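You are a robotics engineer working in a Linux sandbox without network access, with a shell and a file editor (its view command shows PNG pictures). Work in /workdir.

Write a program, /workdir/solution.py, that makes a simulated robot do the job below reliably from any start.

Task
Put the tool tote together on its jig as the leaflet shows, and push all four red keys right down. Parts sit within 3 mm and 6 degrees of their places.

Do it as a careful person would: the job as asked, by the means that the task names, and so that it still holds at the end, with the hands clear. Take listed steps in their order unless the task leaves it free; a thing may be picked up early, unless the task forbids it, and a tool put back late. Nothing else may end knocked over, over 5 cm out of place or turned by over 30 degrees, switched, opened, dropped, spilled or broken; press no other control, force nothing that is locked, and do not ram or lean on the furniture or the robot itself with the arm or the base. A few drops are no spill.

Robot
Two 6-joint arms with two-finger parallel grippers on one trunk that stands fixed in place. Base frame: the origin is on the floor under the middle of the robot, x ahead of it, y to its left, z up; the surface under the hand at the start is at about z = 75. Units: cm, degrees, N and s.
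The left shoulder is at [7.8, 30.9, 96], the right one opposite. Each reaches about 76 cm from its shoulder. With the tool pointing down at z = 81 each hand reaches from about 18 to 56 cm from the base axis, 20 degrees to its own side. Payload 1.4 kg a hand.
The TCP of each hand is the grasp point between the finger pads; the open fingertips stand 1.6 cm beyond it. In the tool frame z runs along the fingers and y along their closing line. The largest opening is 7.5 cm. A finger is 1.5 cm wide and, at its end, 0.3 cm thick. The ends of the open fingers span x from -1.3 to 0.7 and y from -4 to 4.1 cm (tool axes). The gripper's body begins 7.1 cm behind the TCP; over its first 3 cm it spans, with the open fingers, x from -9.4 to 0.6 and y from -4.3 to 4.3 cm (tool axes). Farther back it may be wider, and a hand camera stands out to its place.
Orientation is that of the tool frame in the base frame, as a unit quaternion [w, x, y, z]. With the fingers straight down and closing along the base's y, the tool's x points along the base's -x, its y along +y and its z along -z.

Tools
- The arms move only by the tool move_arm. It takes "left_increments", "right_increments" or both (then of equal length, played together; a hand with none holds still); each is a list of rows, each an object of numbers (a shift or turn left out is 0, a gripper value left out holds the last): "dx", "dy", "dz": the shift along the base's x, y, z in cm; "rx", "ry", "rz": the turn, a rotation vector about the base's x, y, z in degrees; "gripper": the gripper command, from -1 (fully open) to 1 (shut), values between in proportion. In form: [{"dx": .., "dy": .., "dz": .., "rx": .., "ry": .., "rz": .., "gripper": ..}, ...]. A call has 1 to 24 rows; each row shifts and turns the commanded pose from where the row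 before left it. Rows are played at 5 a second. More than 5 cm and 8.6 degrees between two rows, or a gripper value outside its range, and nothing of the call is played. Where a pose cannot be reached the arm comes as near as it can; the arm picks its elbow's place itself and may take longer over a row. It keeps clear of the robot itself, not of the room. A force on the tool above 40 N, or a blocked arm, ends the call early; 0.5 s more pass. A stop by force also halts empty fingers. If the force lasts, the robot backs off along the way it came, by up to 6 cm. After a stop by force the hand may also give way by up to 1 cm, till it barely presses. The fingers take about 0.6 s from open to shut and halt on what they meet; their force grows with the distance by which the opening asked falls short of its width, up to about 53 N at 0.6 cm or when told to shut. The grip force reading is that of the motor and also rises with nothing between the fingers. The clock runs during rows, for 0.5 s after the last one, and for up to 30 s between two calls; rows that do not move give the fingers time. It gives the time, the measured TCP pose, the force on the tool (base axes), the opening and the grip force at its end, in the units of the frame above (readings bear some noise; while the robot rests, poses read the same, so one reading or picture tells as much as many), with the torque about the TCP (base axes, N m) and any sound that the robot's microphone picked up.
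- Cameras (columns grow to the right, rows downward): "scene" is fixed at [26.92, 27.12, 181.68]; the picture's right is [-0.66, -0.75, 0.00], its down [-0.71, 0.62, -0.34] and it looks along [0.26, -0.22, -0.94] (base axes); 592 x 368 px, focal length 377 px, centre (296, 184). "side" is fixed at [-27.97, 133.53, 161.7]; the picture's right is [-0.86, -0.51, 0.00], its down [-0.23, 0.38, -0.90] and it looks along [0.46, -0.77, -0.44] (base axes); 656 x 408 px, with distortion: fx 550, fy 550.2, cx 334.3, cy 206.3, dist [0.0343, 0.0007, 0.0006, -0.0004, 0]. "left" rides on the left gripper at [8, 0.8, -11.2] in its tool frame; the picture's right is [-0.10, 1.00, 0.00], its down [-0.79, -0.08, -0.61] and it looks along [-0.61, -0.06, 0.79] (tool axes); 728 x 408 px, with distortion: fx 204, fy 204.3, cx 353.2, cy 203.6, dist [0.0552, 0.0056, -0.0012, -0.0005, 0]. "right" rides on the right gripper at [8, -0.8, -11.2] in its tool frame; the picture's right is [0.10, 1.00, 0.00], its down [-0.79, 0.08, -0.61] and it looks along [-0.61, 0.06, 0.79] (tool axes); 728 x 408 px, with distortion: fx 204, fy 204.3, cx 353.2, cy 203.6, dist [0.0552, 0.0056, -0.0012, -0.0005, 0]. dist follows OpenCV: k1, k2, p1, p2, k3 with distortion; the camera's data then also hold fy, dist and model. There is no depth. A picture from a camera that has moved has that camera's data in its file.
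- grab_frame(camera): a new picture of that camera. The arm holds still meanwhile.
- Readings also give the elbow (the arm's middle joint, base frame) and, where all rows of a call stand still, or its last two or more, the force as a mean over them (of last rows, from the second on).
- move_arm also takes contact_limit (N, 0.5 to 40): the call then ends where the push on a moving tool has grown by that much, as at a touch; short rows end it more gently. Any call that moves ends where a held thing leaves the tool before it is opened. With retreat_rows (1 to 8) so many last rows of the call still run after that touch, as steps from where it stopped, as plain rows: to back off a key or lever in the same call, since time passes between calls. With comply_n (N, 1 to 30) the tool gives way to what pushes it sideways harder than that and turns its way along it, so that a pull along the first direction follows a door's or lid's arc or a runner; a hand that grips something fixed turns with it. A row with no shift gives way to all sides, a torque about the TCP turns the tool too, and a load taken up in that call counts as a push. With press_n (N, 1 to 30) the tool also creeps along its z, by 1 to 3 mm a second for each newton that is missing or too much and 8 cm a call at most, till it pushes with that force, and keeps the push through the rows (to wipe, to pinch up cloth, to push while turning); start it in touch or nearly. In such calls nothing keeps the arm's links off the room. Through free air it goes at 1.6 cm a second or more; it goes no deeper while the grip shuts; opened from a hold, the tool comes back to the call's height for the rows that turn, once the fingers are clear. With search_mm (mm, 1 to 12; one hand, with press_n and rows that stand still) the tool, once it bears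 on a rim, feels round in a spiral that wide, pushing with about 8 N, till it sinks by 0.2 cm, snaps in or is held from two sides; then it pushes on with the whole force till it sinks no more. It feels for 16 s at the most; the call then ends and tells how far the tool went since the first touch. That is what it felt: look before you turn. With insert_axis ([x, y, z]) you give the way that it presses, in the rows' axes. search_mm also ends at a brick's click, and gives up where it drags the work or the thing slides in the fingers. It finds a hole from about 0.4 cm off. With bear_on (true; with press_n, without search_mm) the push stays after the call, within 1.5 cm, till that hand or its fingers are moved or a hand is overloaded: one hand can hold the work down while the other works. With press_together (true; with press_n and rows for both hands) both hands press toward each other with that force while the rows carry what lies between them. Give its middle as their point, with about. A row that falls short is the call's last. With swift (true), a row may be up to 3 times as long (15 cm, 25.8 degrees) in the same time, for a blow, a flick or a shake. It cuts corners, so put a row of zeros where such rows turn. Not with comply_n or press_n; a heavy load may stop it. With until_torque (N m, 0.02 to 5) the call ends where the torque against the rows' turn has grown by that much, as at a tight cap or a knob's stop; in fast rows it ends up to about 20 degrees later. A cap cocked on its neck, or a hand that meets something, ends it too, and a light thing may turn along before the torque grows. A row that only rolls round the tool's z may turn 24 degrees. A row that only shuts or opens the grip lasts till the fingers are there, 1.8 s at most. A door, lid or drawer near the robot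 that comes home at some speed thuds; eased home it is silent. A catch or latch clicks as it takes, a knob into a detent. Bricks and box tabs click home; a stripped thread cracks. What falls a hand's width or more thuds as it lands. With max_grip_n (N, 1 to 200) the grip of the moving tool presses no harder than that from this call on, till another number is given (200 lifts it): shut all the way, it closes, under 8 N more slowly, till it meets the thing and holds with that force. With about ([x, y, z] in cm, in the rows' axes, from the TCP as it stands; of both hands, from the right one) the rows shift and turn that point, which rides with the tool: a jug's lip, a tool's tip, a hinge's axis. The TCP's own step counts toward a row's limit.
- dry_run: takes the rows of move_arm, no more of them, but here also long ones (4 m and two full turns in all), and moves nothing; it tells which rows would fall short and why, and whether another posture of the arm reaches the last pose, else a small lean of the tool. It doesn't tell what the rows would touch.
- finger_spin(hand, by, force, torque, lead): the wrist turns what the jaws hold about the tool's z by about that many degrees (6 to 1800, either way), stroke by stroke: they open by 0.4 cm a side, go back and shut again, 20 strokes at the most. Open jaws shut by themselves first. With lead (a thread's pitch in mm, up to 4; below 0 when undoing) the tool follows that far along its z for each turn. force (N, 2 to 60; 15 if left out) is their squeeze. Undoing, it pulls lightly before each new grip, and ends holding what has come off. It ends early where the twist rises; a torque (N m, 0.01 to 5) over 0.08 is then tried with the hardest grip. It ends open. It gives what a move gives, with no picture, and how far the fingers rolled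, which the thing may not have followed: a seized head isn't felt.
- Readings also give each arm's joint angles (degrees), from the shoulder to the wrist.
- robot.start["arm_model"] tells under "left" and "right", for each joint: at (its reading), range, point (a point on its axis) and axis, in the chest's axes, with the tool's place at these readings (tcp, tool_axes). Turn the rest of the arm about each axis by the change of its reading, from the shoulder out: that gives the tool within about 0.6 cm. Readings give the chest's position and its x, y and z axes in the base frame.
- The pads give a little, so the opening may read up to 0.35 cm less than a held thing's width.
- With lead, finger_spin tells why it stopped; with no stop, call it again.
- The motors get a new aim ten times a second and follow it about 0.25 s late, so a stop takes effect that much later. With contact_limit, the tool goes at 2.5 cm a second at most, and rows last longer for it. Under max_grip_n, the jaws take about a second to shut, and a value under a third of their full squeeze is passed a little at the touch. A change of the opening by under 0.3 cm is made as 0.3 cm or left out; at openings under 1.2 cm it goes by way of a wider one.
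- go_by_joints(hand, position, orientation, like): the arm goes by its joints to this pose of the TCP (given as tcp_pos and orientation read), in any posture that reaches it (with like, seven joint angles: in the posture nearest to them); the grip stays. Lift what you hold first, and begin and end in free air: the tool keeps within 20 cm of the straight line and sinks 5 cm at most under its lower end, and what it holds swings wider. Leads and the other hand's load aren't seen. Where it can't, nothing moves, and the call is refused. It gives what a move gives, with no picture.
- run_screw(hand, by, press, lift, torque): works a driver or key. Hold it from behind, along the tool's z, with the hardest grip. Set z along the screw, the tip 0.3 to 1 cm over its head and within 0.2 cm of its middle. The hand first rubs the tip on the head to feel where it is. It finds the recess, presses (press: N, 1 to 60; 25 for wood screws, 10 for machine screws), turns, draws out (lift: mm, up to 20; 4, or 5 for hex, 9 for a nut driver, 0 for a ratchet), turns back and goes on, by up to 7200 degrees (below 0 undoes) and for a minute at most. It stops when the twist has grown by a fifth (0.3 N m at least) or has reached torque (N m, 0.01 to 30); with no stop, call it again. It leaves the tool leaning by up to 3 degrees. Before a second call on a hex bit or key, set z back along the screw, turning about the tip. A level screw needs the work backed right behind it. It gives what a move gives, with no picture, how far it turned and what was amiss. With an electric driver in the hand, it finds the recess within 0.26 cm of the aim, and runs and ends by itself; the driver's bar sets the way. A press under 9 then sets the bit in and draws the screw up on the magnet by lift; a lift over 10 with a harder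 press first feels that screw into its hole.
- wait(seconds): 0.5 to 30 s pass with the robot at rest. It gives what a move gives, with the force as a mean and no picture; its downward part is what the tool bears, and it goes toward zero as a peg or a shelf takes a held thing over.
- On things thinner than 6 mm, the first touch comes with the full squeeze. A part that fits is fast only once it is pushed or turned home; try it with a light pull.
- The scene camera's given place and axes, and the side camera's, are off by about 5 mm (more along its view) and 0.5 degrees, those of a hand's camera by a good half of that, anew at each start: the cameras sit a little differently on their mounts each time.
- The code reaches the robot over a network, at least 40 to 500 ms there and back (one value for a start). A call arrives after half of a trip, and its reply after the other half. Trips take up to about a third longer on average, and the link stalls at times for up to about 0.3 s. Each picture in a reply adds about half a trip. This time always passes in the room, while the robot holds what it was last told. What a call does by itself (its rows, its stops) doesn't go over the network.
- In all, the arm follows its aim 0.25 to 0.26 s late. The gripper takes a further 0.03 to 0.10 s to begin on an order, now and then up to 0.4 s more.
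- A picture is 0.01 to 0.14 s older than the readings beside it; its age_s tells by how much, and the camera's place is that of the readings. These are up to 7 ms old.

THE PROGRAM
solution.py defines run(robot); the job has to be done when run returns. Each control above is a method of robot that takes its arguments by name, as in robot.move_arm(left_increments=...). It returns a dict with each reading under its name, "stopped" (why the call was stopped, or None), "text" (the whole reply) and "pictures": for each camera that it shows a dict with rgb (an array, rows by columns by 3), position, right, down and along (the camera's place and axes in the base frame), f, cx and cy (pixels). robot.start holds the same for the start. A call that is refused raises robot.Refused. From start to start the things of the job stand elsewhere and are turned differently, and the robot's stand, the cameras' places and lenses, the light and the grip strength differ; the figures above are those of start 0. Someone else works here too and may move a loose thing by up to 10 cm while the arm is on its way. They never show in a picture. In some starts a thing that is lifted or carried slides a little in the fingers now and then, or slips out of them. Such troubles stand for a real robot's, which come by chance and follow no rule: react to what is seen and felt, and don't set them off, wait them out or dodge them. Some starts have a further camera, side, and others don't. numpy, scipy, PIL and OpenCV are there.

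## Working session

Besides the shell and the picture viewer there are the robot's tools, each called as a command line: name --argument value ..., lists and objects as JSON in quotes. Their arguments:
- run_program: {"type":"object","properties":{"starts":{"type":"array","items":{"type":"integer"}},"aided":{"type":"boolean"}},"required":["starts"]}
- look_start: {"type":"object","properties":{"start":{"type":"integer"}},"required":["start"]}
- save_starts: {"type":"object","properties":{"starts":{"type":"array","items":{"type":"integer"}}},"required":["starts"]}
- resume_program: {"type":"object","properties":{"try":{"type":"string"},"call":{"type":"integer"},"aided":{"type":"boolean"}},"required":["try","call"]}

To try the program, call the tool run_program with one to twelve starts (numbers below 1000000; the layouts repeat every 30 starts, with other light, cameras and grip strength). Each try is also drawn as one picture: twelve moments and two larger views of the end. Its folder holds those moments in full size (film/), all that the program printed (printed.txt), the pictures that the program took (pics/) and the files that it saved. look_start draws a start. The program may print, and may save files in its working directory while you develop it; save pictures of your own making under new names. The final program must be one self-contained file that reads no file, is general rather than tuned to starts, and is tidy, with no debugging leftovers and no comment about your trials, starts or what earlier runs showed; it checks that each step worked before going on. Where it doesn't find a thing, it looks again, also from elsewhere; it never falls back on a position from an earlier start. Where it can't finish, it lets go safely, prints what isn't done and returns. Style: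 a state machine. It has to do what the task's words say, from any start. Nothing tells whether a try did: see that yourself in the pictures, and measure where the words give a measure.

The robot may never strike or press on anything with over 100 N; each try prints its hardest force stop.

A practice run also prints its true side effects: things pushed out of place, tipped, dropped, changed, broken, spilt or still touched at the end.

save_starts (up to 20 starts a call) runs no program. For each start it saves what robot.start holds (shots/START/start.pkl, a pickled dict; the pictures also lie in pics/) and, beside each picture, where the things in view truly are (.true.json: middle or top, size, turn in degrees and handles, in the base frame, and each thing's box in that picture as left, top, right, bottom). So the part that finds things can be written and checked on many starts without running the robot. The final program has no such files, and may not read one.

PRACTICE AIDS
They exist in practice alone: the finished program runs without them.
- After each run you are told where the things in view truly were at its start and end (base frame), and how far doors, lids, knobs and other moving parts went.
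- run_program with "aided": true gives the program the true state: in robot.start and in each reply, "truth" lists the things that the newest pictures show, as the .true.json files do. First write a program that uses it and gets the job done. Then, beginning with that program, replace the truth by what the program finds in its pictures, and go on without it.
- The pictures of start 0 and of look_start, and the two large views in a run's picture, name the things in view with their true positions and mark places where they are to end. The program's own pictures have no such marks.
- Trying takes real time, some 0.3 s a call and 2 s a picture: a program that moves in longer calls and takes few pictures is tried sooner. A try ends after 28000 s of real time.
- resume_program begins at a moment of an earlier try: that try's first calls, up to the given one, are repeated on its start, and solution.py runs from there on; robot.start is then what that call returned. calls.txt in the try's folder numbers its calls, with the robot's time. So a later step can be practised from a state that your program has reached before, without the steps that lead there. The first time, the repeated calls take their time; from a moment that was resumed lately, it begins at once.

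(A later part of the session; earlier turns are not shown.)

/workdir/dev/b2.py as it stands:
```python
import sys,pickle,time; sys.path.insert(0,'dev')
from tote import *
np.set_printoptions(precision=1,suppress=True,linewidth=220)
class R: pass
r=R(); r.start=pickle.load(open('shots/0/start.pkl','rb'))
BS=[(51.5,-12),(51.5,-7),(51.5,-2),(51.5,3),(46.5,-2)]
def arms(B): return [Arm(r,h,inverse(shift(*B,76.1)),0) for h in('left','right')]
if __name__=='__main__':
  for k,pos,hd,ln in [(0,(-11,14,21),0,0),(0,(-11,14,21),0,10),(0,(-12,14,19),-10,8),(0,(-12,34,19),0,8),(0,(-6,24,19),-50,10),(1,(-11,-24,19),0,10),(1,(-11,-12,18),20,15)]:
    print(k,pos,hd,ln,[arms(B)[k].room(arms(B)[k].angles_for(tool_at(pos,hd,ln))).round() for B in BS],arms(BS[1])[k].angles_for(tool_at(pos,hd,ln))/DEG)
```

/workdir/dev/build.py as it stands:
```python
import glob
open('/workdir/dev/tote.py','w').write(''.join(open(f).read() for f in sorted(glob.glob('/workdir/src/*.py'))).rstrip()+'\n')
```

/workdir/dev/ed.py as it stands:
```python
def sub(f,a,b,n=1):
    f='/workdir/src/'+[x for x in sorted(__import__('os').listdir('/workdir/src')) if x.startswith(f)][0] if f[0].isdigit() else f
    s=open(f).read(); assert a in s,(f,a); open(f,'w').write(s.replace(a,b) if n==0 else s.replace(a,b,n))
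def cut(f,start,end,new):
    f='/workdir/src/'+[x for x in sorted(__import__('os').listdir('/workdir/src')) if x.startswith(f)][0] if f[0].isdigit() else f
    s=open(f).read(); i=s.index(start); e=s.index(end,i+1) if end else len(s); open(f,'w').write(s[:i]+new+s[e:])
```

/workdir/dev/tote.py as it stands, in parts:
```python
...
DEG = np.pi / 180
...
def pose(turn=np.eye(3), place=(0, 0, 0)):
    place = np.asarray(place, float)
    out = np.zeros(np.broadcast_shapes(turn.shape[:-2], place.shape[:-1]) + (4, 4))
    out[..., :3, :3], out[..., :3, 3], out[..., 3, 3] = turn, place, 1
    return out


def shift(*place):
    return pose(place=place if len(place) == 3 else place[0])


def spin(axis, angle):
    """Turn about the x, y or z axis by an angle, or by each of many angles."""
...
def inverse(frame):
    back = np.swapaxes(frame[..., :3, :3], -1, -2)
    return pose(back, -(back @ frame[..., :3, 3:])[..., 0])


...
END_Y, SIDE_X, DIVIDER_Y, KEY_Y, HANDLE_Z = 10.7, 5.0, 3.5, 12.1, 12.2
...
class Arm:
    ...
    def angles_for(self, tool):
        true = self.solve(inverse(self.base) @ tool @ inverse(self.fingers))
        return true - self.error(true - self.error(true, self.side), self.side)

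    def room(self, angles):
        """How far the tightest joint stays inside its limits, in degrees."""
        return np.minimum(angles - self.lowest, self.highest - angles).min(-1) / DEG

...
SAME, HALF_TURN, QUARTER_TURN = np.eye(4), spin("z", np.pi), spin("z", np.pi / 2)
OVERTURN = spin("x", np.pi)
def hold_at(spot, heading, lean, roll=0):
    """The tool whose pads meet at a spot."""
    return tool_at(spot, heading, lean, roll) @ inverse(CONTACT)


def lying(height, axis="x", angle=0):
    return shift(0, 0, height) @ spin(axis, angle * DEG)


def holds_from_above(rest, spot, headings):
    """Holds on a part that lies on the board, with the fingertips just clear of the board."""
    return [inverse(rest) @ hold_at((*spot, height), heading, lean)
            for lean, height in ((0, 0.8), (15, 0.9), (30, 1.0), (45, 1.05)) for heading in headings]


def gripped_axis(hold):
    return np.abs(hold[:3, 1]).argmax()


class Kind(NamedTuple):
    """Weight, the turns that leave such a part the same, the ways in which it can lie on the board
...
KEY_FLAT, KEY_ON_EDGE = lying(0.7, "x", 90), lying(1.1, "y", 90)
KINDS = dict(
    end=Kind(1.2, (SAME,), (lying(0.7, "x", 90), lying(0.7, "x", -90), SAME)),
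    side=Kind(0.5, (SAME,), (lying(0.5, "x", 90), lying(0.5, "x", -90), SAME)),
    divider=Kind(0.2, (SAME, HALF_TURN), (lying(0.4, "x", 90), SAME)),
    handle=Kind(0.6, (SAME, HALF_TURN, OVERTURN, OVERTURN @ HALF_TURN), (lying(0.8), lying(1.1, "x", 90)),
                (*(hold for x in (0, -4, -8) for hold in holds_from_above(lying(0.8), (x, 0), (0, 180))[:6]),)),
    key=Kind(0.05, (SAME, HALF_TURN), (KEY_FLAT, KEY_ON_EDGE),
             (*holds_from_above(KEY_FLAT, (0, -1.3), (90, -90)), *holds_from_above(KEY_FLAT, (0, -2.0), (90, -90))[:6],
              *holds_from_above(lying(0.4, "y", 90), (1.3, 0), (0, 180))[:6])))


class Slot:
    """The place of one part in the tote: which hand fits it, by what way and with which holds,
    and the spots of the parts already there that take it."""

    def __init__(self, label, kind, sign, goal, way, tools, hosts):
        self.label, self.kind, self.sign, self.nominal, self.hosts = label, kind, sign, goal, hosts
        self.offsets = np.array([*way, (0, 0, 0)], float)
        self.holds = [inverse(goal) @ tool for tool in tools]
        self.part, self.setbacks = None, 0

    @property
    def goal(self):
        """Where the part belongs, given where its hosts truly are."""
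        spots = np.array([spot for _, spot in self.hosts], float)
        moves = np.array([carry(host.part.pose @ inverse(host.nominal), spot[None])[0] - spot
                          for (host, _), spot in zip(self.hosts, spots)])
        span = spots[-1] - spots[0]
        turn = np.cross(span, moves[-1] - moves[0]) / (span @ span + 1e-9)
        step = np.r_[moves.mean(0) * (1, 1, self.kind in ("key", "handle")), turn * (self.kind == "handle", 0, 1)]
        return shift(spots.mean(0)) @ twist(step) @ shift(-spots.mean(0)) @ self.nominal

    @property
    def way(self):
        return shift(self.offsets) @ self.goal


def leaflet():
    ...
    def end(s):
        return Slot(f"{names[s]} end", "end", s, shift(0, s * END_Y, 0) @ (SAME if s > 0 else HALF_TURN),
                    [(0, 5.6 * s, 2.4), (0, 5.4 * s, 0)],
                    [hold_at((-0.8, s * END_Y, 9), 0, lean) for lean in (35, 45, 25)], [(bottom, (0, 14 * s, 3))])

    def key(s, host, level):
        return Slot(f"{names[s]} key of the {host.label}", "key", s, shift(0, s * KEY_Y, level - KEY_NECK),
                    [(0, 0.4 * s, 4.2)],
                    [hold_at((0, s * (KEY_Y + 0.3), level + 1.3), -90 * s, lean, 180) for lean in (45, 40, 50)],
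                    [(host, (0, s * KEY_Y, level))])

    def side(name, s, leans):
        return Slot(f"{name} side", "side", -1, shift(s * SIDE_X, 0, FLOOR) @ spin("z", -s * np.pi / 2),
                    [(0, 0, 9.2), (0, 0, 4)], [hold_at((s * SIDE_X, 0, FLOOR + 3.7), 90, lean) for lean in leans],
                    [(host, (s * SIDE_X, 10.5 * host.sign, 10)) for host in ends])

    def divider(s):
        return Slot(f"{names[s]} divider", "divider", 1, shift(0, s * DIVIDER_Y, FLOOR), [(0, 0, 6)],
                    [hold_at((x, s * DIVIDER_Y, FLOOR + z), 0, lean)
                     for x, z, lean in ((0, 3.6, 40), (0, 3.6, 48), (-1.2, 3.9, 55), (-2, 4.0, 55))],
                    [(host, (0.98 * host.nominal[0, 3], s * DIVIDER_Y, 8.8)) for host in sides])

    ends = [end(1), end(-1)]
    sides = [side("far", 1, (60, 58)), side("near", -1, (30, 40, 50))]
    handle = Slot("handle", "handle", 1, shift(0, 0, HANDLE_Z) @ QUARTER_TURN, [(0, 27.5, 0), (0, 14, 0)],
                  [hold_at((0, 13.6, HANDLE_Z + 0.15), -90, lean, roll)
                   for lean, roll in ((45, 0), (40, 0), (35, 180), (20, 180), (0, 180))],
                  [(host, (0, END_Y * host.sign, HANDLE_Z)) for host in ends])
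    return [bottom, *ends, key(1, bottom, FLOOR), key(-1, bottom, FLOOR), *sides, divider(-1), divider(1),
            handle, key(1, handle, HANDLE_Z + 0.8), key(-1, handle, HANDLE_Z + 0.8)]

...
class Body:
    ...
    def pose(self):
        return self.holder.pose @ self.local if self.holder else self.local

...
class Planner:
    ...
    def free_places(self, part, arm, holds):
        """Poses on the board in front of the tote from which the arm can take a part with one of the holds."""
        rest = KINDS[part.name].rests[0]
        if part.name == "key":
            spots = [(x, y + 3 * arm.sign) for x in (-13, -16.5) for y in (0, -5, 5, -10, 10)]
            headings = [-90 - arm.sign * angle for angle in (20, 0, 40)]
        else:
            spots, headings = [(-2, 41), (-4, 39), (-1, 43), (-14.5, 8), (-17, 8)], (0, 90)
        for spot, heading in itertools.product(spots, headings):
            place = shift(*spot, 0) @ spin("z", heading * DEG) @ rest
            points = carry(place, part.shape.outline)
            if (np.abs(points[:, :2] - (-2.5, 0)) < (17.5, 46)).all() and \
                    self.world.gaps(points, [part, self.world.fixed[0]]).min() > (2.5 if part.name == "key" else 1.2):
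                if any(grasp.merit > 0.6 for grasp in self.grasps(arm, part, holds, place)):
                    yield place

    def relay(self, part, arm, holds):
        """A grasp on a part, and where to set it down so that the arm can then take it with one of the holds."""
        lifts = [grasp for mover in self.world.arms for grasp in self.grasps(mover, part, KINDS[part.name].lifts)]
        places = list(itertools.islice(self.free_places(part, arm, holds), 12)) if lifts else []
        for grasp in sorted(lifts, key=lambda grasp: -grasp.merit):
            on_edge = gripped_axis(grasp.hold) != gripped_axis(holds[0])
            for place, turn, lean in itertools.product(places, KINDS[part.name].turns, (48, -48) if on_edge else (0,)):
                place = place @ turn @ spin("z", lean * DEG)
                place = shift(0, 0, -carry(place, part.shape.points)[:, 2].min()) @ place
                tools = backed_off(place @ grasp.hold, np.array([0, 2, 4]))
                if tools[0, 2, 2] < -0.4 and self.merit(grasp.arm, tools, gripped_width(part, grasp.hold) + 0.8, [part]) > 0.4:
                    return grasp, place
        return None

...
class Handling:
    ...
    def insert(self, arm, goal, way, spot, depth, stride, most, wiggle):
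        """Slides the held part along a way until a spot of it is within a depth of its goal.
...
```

```bash
cd /workdir && cat > dev/c7.py <<'E'
import sys; sys.path.insert(0,'dev')
from b2 import *
A=[arms(B) for B in BS]
for y0 in (13.6,):
  for roll,leans in ((0,(30,40,45,50,55,60,70)),(180,(-30,-20,-10,0,10,20,30,40,50,60))):
    for lean in leans:
        print(y0,roll,lean,*[np.array([a[0].room(a[0].angles_for(hold_at((0,y0+dy,12.35),-90,lean,roll))) for a in A]).round() for dy in (0,14,21,27)])
print('pick')
for x,y,hd in ((-14.6,41,0),(-14.6,46,0),(-22,44,0),(-11,37,35),(-11,53,-35),(12.6,41,180),(12.6,46,180)):
  for roll,leans in ((0,(0,20,40,50)),(180,(0,20,40,50))):
    print(x,y,hd,roll,*[np.array([a[0].room(a[0].angles_for(hold_at((x,y,1),hd,lean,roll))) for a in A]).round() for lean in leans])
E
OMP_NUM_THREADS=1 python dev/c7.py
```

```text
13.6 0 30 [10. 19. 19. 17. 29.] [18. 15. 11.  6. 19.] [14.  9.  3. -4. 12.] [  8.   2.  -6. -24.   3.]
13.6 0 40 [27. 28. 25. 20. 34.] [21. 16.  9.  1. 17.] [ 13.   6.  -3. -14.   5.] [  4.  -5. -17. -29.  -4.]
13.6 0 45 [33. 32. 28. 21. 37.] [23. 15.  7. -2. 14.] [ 12.   3.  -7. -21.   2.] [  2.  -9. -29. -32.  -9.]
13.6 0 50 [38. 37. 30. 22. 35.] [24. 15.  5. -7. 11.] [ 11.   0. -12. -32.  -3.] [ -2. -14. -33. -36. -15.]
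13.6 0 55 [34. 31. 30. 22. 30.] [ 25.  13.   1. -12.   6.] [  9.  -4. -18. -36.  -8.] [ -6. -21. -36. -40. -21.]
13.6 0 60 [29. 26. 25. 22. 25.] [ 24.  11.  -3. -18.   1.] [  5.  -9. -26. -40. -14.] [-12. -32. -41. -44. -28.]
13.6 0 70 [20. 17. 14. 14. 15.] [ 14.   2. -18. -43. -13.] [ -6. -26. -46. -51. -28.] [-30. -47. -52. -55. -49.]
13.6 180 -30 [-28. -27. -26. -21. -13.] [-24.  -8.   1.   7.   9.] [-4.  3.  9. 14. 17.] [ 5. 10. 15. 18. 23.]
13.6 180 -20 [-22. -21. -21.  -6.  -4.] [-8.  0.  6.  9. 14.] [ 3.  7. 11. 13. 19.] [ 8. 11. 13. 14. 22.]
13.6 180 -10 [-17. -17.  -4.   3.   1.] [ 2.  6.  9. 11. 17.] [ 8. 10. 11. 11. 19.] [10. 11. 10.  8. 19.]
13.6 180 0 [-15.   0.   6.   9.   5.] [ 9. 11. 11. 11. 19.] [11. 11. 10.  8. 18.] [11. 10.  7.  2. 16.]
13.6 180 10 [-1.  4. 10. 14.  9.] [14. 14. 12. 10. 20.] [13. 11.  8.  3. 17.] [ 11.   7.   2. -10.  12.]
13.6 180 20 [ 1.  7. 13. 18. 12.] [18. 16. 13.  8. 21.] [15. 11.  5. -3. 14.] [ 10.   4.  -5. -18.   7.]
13.6 180 30 [ 2.  9. 16. 21. 15.] [22. 17. 12.  4. 20.] [ 15.   9.   1. -12.  11.] [  7.  -1. -18. -22.   1.]
13.6 180 40 [ 3. 10. 18. 23. 17.] [24. 17.  9. -1. 17.] [ 14.   5.  -5. -24.   5.] [  4.  -8. -24. -26.  -7.]
13.6 180 50 [ 2. 11. 20. 24. 20.] [26. 16.  5. -8. 13.] [ 11.  -0. -15. -29.  -1.] [ -3. -20. -29. -32. -17.]
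13.6 180 60 [-2. 10. 22. 23. 22.] [ 24.  12.  -3. -20.   7.] [  6.  -9. -31. -35. -11.] [-12. -32. -36. -39. -32.]
pick
-14.6 41 0 0 [48. 47. 46. 44. 49.] [36. 37. 40. 45. 28.] [15. 16. 19. 25.  9.] [ 6.  7. 10. 17.  1.]
-14.6 41 0 180 [-64. -57. -47. -38. -43.] [-63. -56. -44. -34. -38.] [-63. -55. -43. -32. -34.] [-63. -56. -44. -34. -35.]
-14.6 46 0 0 [47. 46. 44. 41. 50.] [37. 40. 45. 52. 34.] [16. 19. 25. 33. 16.] [ 7. 10. 17. 25.  8.]
-14.6 46 0 180 [-57. -47. -38. -30. -33.] [-56. -44. -34. -25. -26.] [-55. -43. -32. -24. -22.] [-56. -44. -34. -26. -23.]
-22 44 0 0 [40. 42. 46. 51. 35.] [19. 21. 26. 34. 17.] [-1.  2.  9. 18.  2.] [-11.  -6.   1.  11.  -4.]
-22 44 0 180 [-60. -46. -34. -24. -25.] [-58. -40. -26. -16. -12.] [-56. -34. -19. -10.  -3.] [-166.  -34.  -19.   -9.   -2.]
-11 37 35 0 [44. 44. 43. 41. 49.] [49. 47. 47. 50. 35.] [34. 30. 28. 29. 16.] [28. 23. 20. 20.  8.]
-11 37 35 180 [-17. -26. -35. -44. -36.] [-10. -20. -31. -41. -30.] [ -6. -17. -29. -41. -27.] [ -6. -19. -31. -43. -28.]
-11 53 -35 0 [43. 41. 38. 34. 44.] [55. 53. 47. 41. 42.] [43. 47. 41. 34. 33.] [38. 36. 35. 30. 28.]
-11 53 -35 180 [-7.  0.  6. 12. 11.] [ 1.  8. 14. 19. 21.] [ 6. 14. 21. 27. 30.] [ 7. 17. 24. 31. 35.]
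12.6 41 180 0 [-65. -62. -57. -51. -56.] [-65. -62. -58. -54. -57.] [-65. -63. -60. -57. -60.] [-65. -64. -61. -59. -61.]
12.6 41 180 180 [-15. -15. -15. -15. -15.] [-15. -15. -15. -15. -15.] [-30. -30. -30. -30. -30.] [-38. -38. -37. -37. -37.]
12.6 46 180 0 [-62. -57. -51. -47. -50.] [-62. -58. -54. -49. -53.] [-63. -60. -57. -54. -56.] [-64. -61. -59. -56. -58.]
12.6 46 180 180 [-15. -15. -15. -15. -15.] [-15. -15. -15. -15. -15.] [-30. -30. -30. -29. -30.] [-38. -37. -37. -37. -37.]
```

```bash
cd /workdir && python - <<'E'
import sys; sys.path.insert(0,'dev')
from ed import *
cut('45',"def holds_from_above(","def gripped_axis(",'''def holds_from_above(rest, spots, headings, leans=(0, 15, 30)):
    """Holds on a part that lies on the board, with the fingertips just clear of the board."""
    return tuple(inverse(rest) @ hold_at((*spot, 0.2 + 0.6 * (np.cos(lean * DEG) + np.sin(lean * DEG))), heading, lean)
                 for spot in spots for lean in leans for heading in headings)


''')
cut('45',"    handle=Kind(","class Slot",'''    handle=Kind(0.6, (SAME, HALF_TURN, OVERTURN, OVERTURN @ HALF_TURN), (lying(0.8), lying(1.1, "x", 90)),
                holds_from_above(lying(0.8), [(0, 0), (-4, 0), (-8, 0)], (0, 180))
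                + holds_from_above(lying(0.4, "x", 90), [(0, 0), (-4, 0)], (0, 180))),
    key=Kind(0.05, (SAME, HALF_TURN), (KEY_FLAT, KEY_ON_EDGE),
             holds_from_above(KEY_FLAT, [(0, -1.3)], (90, -90), (0, 15, 30, 45))
             + holds_from_above(lying(0.4, "y", 90), [(1.3, 0)], (0, 180))
             + holds_from_above(KEY_FLAT, [(0, 0)], (0, 180)) + holds_from_above(KEY_ON_EDGE, [(0, 0)], (90, -90))
             + holds_from_above(KEY_FLAT, [(0, -2.1), (0, -0.7)], (90, -90))))


''')
cut('45',"    handle = Slot(","    return [bottom",'''    handle = Slot("handle", "handle", 1, shift(0, 0, HANDLE_Z) @ QUARTER_TURN, [(0, 27.6, 0), (0, 11, 0)],
                  [hold_at((0, 2.2, HANDLE_Z + 0.2), -90, lean) for lean in (30, 22, 38)],
                  [(host, (0, END_Y * host.sign, HANDLE_Z)) for host in ends])
''')
sub('45',"np.array([*way, (0, 0, 0)], float)","np.array(way, float)")
sub('45',"[(0, 5.6 * s, 2.4), (0, 5.4 * s, 0)]","[(0, 5.6 * s, 2.4), (0, 5.4 * s, 0), (0, 0, 0)]")
sub('45',"[(0, 0.4 * s, 4.2)]","[(0, 0.4 * s, 4.2), (0, 0, 0)]")
sub('45',"[(0, 0, 9.2), (0, 0, 4)]","[(0, 0, 9.2), (0, 0, 4), (0, 0, 0)]")
sub('45',"[(0, 0, 6)]","[(0, 0, 6), (0, 0, 0)]")
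sub('60',"""            on_edge = gripped_axis(grasp.hold) != gripped_axis(holds[0])
            for place, turn, lean in itertools.product(places, KINDS[part.name].turns, (48, -48) if on_edge else (0,)):
                place = place @ turn @ spin("z", lean * DEG)
""","""            on_edge = abs(part.pose[2, gripped_axis(holds[0])]) > 0.7
            for place, turn, tilt in itertools.product(places, KINDS[part.name].turns, (48, -48) if on_edge else (0,)):
                place = place @ turn @ spin("z" if part.name == "key" else "x", tilt * DEG)
""")
sub('60',"for angle in (20, 0, 40)]","for angle in (20, -5, 50)]")
E
python dev/build.py; OMP_NUM_THREADS=1 python dev/c6.py
```

```text
0 3h (-12,14)R1.0 (-6,27)R-0.0 (-5,35)R0.9 (-4,22)D-0.3R1.0 | 3h (-12,14)R1.0 | 3h (-1,46)D1.0R1.0 4s
1 3h (-18,23)D-0.0R1.0 (-17,30)D0.2R1.0 (-10,9)R0.7 (-4,26)R0.3 | 3h (-18,23)D1.0R1.0 | 3h (-1,41)D1.0R1.0 3s
2 3h (-18,22)D0.3R0.9 (-18,26)D1.0R1.0 (-12,17)R1.0 (-7,33)R0.9 | 3h (-18,22)R0.9 | 3h (-9,46)D1.0R1.0 3s
3 3h (-20,24)D0.1R1.0 (-18,29)R0.9 (-10,11)D0.9R1.0 (-2,33)D0.9R1.0 | 3h (-20,24)R1.0 | 3h (-1,41)D1.0R1.0 2s
4 3h (-18,26)D0.3R1.0 (-10,24)D0.9R0.3 (-6,22)- (-6,37)R0.9 | 3h (-18,26)R1.0 | 3h (-1,41)D1.0R1.0 3s
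5 3h (-19,26)R0.9 (-15,22)D1.0R1.0 (-10,29)D0.9R0.4 (0,32)R0.4 | 3h (-19,26)R1.0 | 3h (-1,46)D1.0R1.0 3s
6 3h (-18,10)D0.9R1.0 (-16,36)D1.0R1.0 (-14,26)- (-10,29)D1.0R1.0 | 3h (-18,10)R1.0 | 2h (1,46)D1.0R1.0 2s
7 3h (-20,20)D-0.0R1.0 (-16,31)R0.9 (-15,24)R0.9 (-7,28)R0.5 | 3h (-20,20)D1.0R1.0 | 3h (2,46)D1.0R1.0 3s
8 3h (-15,16)D0.8R0.9 (-6,32)R0.9 (-4,23)D0.0R1.0 (3,26)R0.2 | 3h (-15,16)R0.9 | 3h (-6,44)D1.0R1.0 3s
9 3h (-15,22)D1.0R1.0 (-9,46)D0.3R1.0 (-7,36)- (-6,24)R0.9 | 3h (-15,22)D1.0R1.0 | 3h (-1,41)D1.0- 3s
10 3h (-15,28)D0.8R1.0 (-15,19)R0.9 (-6,35)R0.9 (-6,23)R0.9 | 3h (-15,28)R1.0 | 3h (-7,44)D1.0R1.0 2s
11 3h (-14,22)D0.9R0.9 (-11,10)R0.9 (-5,25)- (-3,34)R0.9 | 3h (-14,22)R0.9 | 3h (-6,41)D1.0R1.0 3s
12 3h (-19,16)D1.0R1.0 (-14,24)D0.7R0.7 (-6,28)- (-2,31)R0.9 | 3h (-19,16)R1.0 | 3h (-2,44)D1.0R1.0 3s
13 3h (-18,18)R1.0 (-15,29)D0.4R1.0 (-7,33)R0.7 (-7,25)- | 3h (-18,18)R1.0 | 3h (-1,41)D1.0R1.0 2s
14 3h (-17,32)R0.9 (-15,18)R0.9 (-14,27)R0.0 (-6,25)- | 3h (-17,32)R0.5 | 3h (2,44)D1.0R1.0 3s
15 3h (-18,28)D1.0R1.0 (-17,14)D1.0R1.0 (-14,30)R-0.0 (-3,34)- | 3h (-18,28)D1.0R1.0 | 2h (-8,44)D1.0R1.0 3s
16 3h (-18,33)R0.9 (-16,23)R1.0 (-12,8)R1.0 (-6,28)- | 3h (-18,33)R1.0 | 3h (-0,42)D1.0R1.0 3s
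17 3h (-20,23)R0.9 (-17,16)R1.0 (-7,26)R0.9 (-5,36)R0.5 | 3h (-20,23)R1.0 | 3h (5,48)D0.1R0.1 3s
18 3h (-11,11)R0.9 (-10,29)D0.9R0.4 (-6,31)R0.2 (-5,26)- | 3h (-11,11)R0.9 | 3h (-7,42)D1.0R1.0 3s
19 3h (-16,34)D1.0R1.0 (-10,24)D0.9R0.3 (-6,19)R0.8 (-3,27)R1.0 | 3h (-16,34)R1.0 | 3h (-2,46)D1.0R1.0 2s
20 3h (-6,32)- (-6,20)R0.7 (-2,35)R0.9 (0,26)R0.9 | 3h (-6,32)- | 3h (-5,47)D0.9R1.0 2s
21 3h (-14,22)D1.0R1.0 (-7,34)R0.4 (-6,27)- (-4,43)R0.9 | 3h (-14,22)D1.0R1.0 | 3h (-15,41)D0.9- 2s
22 3h (-19,20)R0.8 (-18,32)D0.7R1.0 (-14,22)R0.1 (-5,29)D-0.1R0.9 | 3h (-19,20)R1.0 | 3h (-1,41)D1.0R1.0 3s
23 3h (-20,22)R1.0 (-20,32)R1.0 (-10,37)R0.9 (-5,22)R1.0 | 3h (-20,22)R1.0 | 3h (-1,41)D1.0R1.0 2s
24 3h (-13,34)R0.9 (-10,15)R-0.3 (-6,28)- (-6,24)D0.1R0.5 | 3h (-13,34)- | 3h (-8,44)D1.0R1.0 3s
25 3h (-13,28)R0.6 (-5,35)D0.7R0.9 (-4,26)R-0.3 (-2,18)- | 3h (-13,28)R-0.4 | 3h (-1,47)D0.8R0.8 3s
26 3h (-18,32)R1.0 (-13,17)R0.9 (-5,25)- (-4,38)R0.2 | 3h (-18,32)R1.0 | 3h (-1,41)D0.1R1.0 3s
27 3h (-18,23)D1.0R1.0 (-16,36)D0.6R1.0 (-15,30)D1.0R1.0 (-7,25)- | 3h (-18,23)R1.0 | 3h (-1,41)D1.0R1.0 2s
28 3h (-15,26)D0.9R1.0 (-13,14)D0.9R0.9 (-5,37)R0.8 (-4,24)R0.6 | 3h (-15,26)D1.0R1.0 | 3h (-2,43)D1.0R1.0 3s
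29 3h (-16,26)D-0.1R0.8 (-14,31)- (-8,45)R-0.3 (-6,20)D0.3R0.9 | 3h (-16,26)R0.8 | 3h (-1,41)D1.0R1.0 3s
```

```bash
cd /workdir && ls && wc -l src/*.py && cat r.sh && cat dev/build.py dev/ed.py
```

```text
dev
pics
r.sh
runs
shots
solution.py
src
start0
v
  200 src/10_geometry.py
  116 src/20_shapes.py
  153 src/30_view.py
  226 src/40_arm.py
  111 src/45_leaflet.py
  261 src/50_world.py
   92 src/55_finder.py
  166 src/60_plan.py
  194 src/70_skills.py
  138 src/80_job.py
 1657 total
#!/bin/bash
# r.sh RUN CALL 'stop expression'  -> writes the dev stub
cd /workdir; python dev/build.py
R=None; [ "$1" != "-" ] && R="('$1',$2)"
cat > solution.py <<F
import os; os.environ['OMP_NUM_THREADS']='1'; os.environ['OPENBLAS_NUM_THREADS']='1'
import sys; sys.path.insert(0,'/workdir/dev')
from dbg import *
def run(robot):
    drive(robot,$R,lambda j,s:${3:-False})
F
python -c "
import sys; sys.path.insert(0,'dev')
import dbg"
import glob
open('/workdir/dev/tote.py','w').write(''.join(open(f).read() for f in sorted(glob.glob('/workdir/src/*.py'))).rstrip()+'\n')
def sub(f,a,b,n=1):
    f='/workdir/src/'+[x for x in sorted(__import__('os').listdir('/workdir/src')) if x.startswith(f)][0] if f[0].isdigit() else f
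    s=open(f).read(); assert a in s,(f,a); open(f,'w').write(s.replace(a,b) if n==0 else s.replace(a,b,n))
def cut(f,start,end,new):
    f='/workdir/src/'+[x for x in sorted(__import__('os').listdir('/workdir/src')) if x.startswith(f)][0] if f[0].isdigit() else f
    s=open(f).read(); i=s.index(start); e=s.index(end,i+1) if end else len(s); open(f,'w').write(s[:i]+new+s[e:])
```

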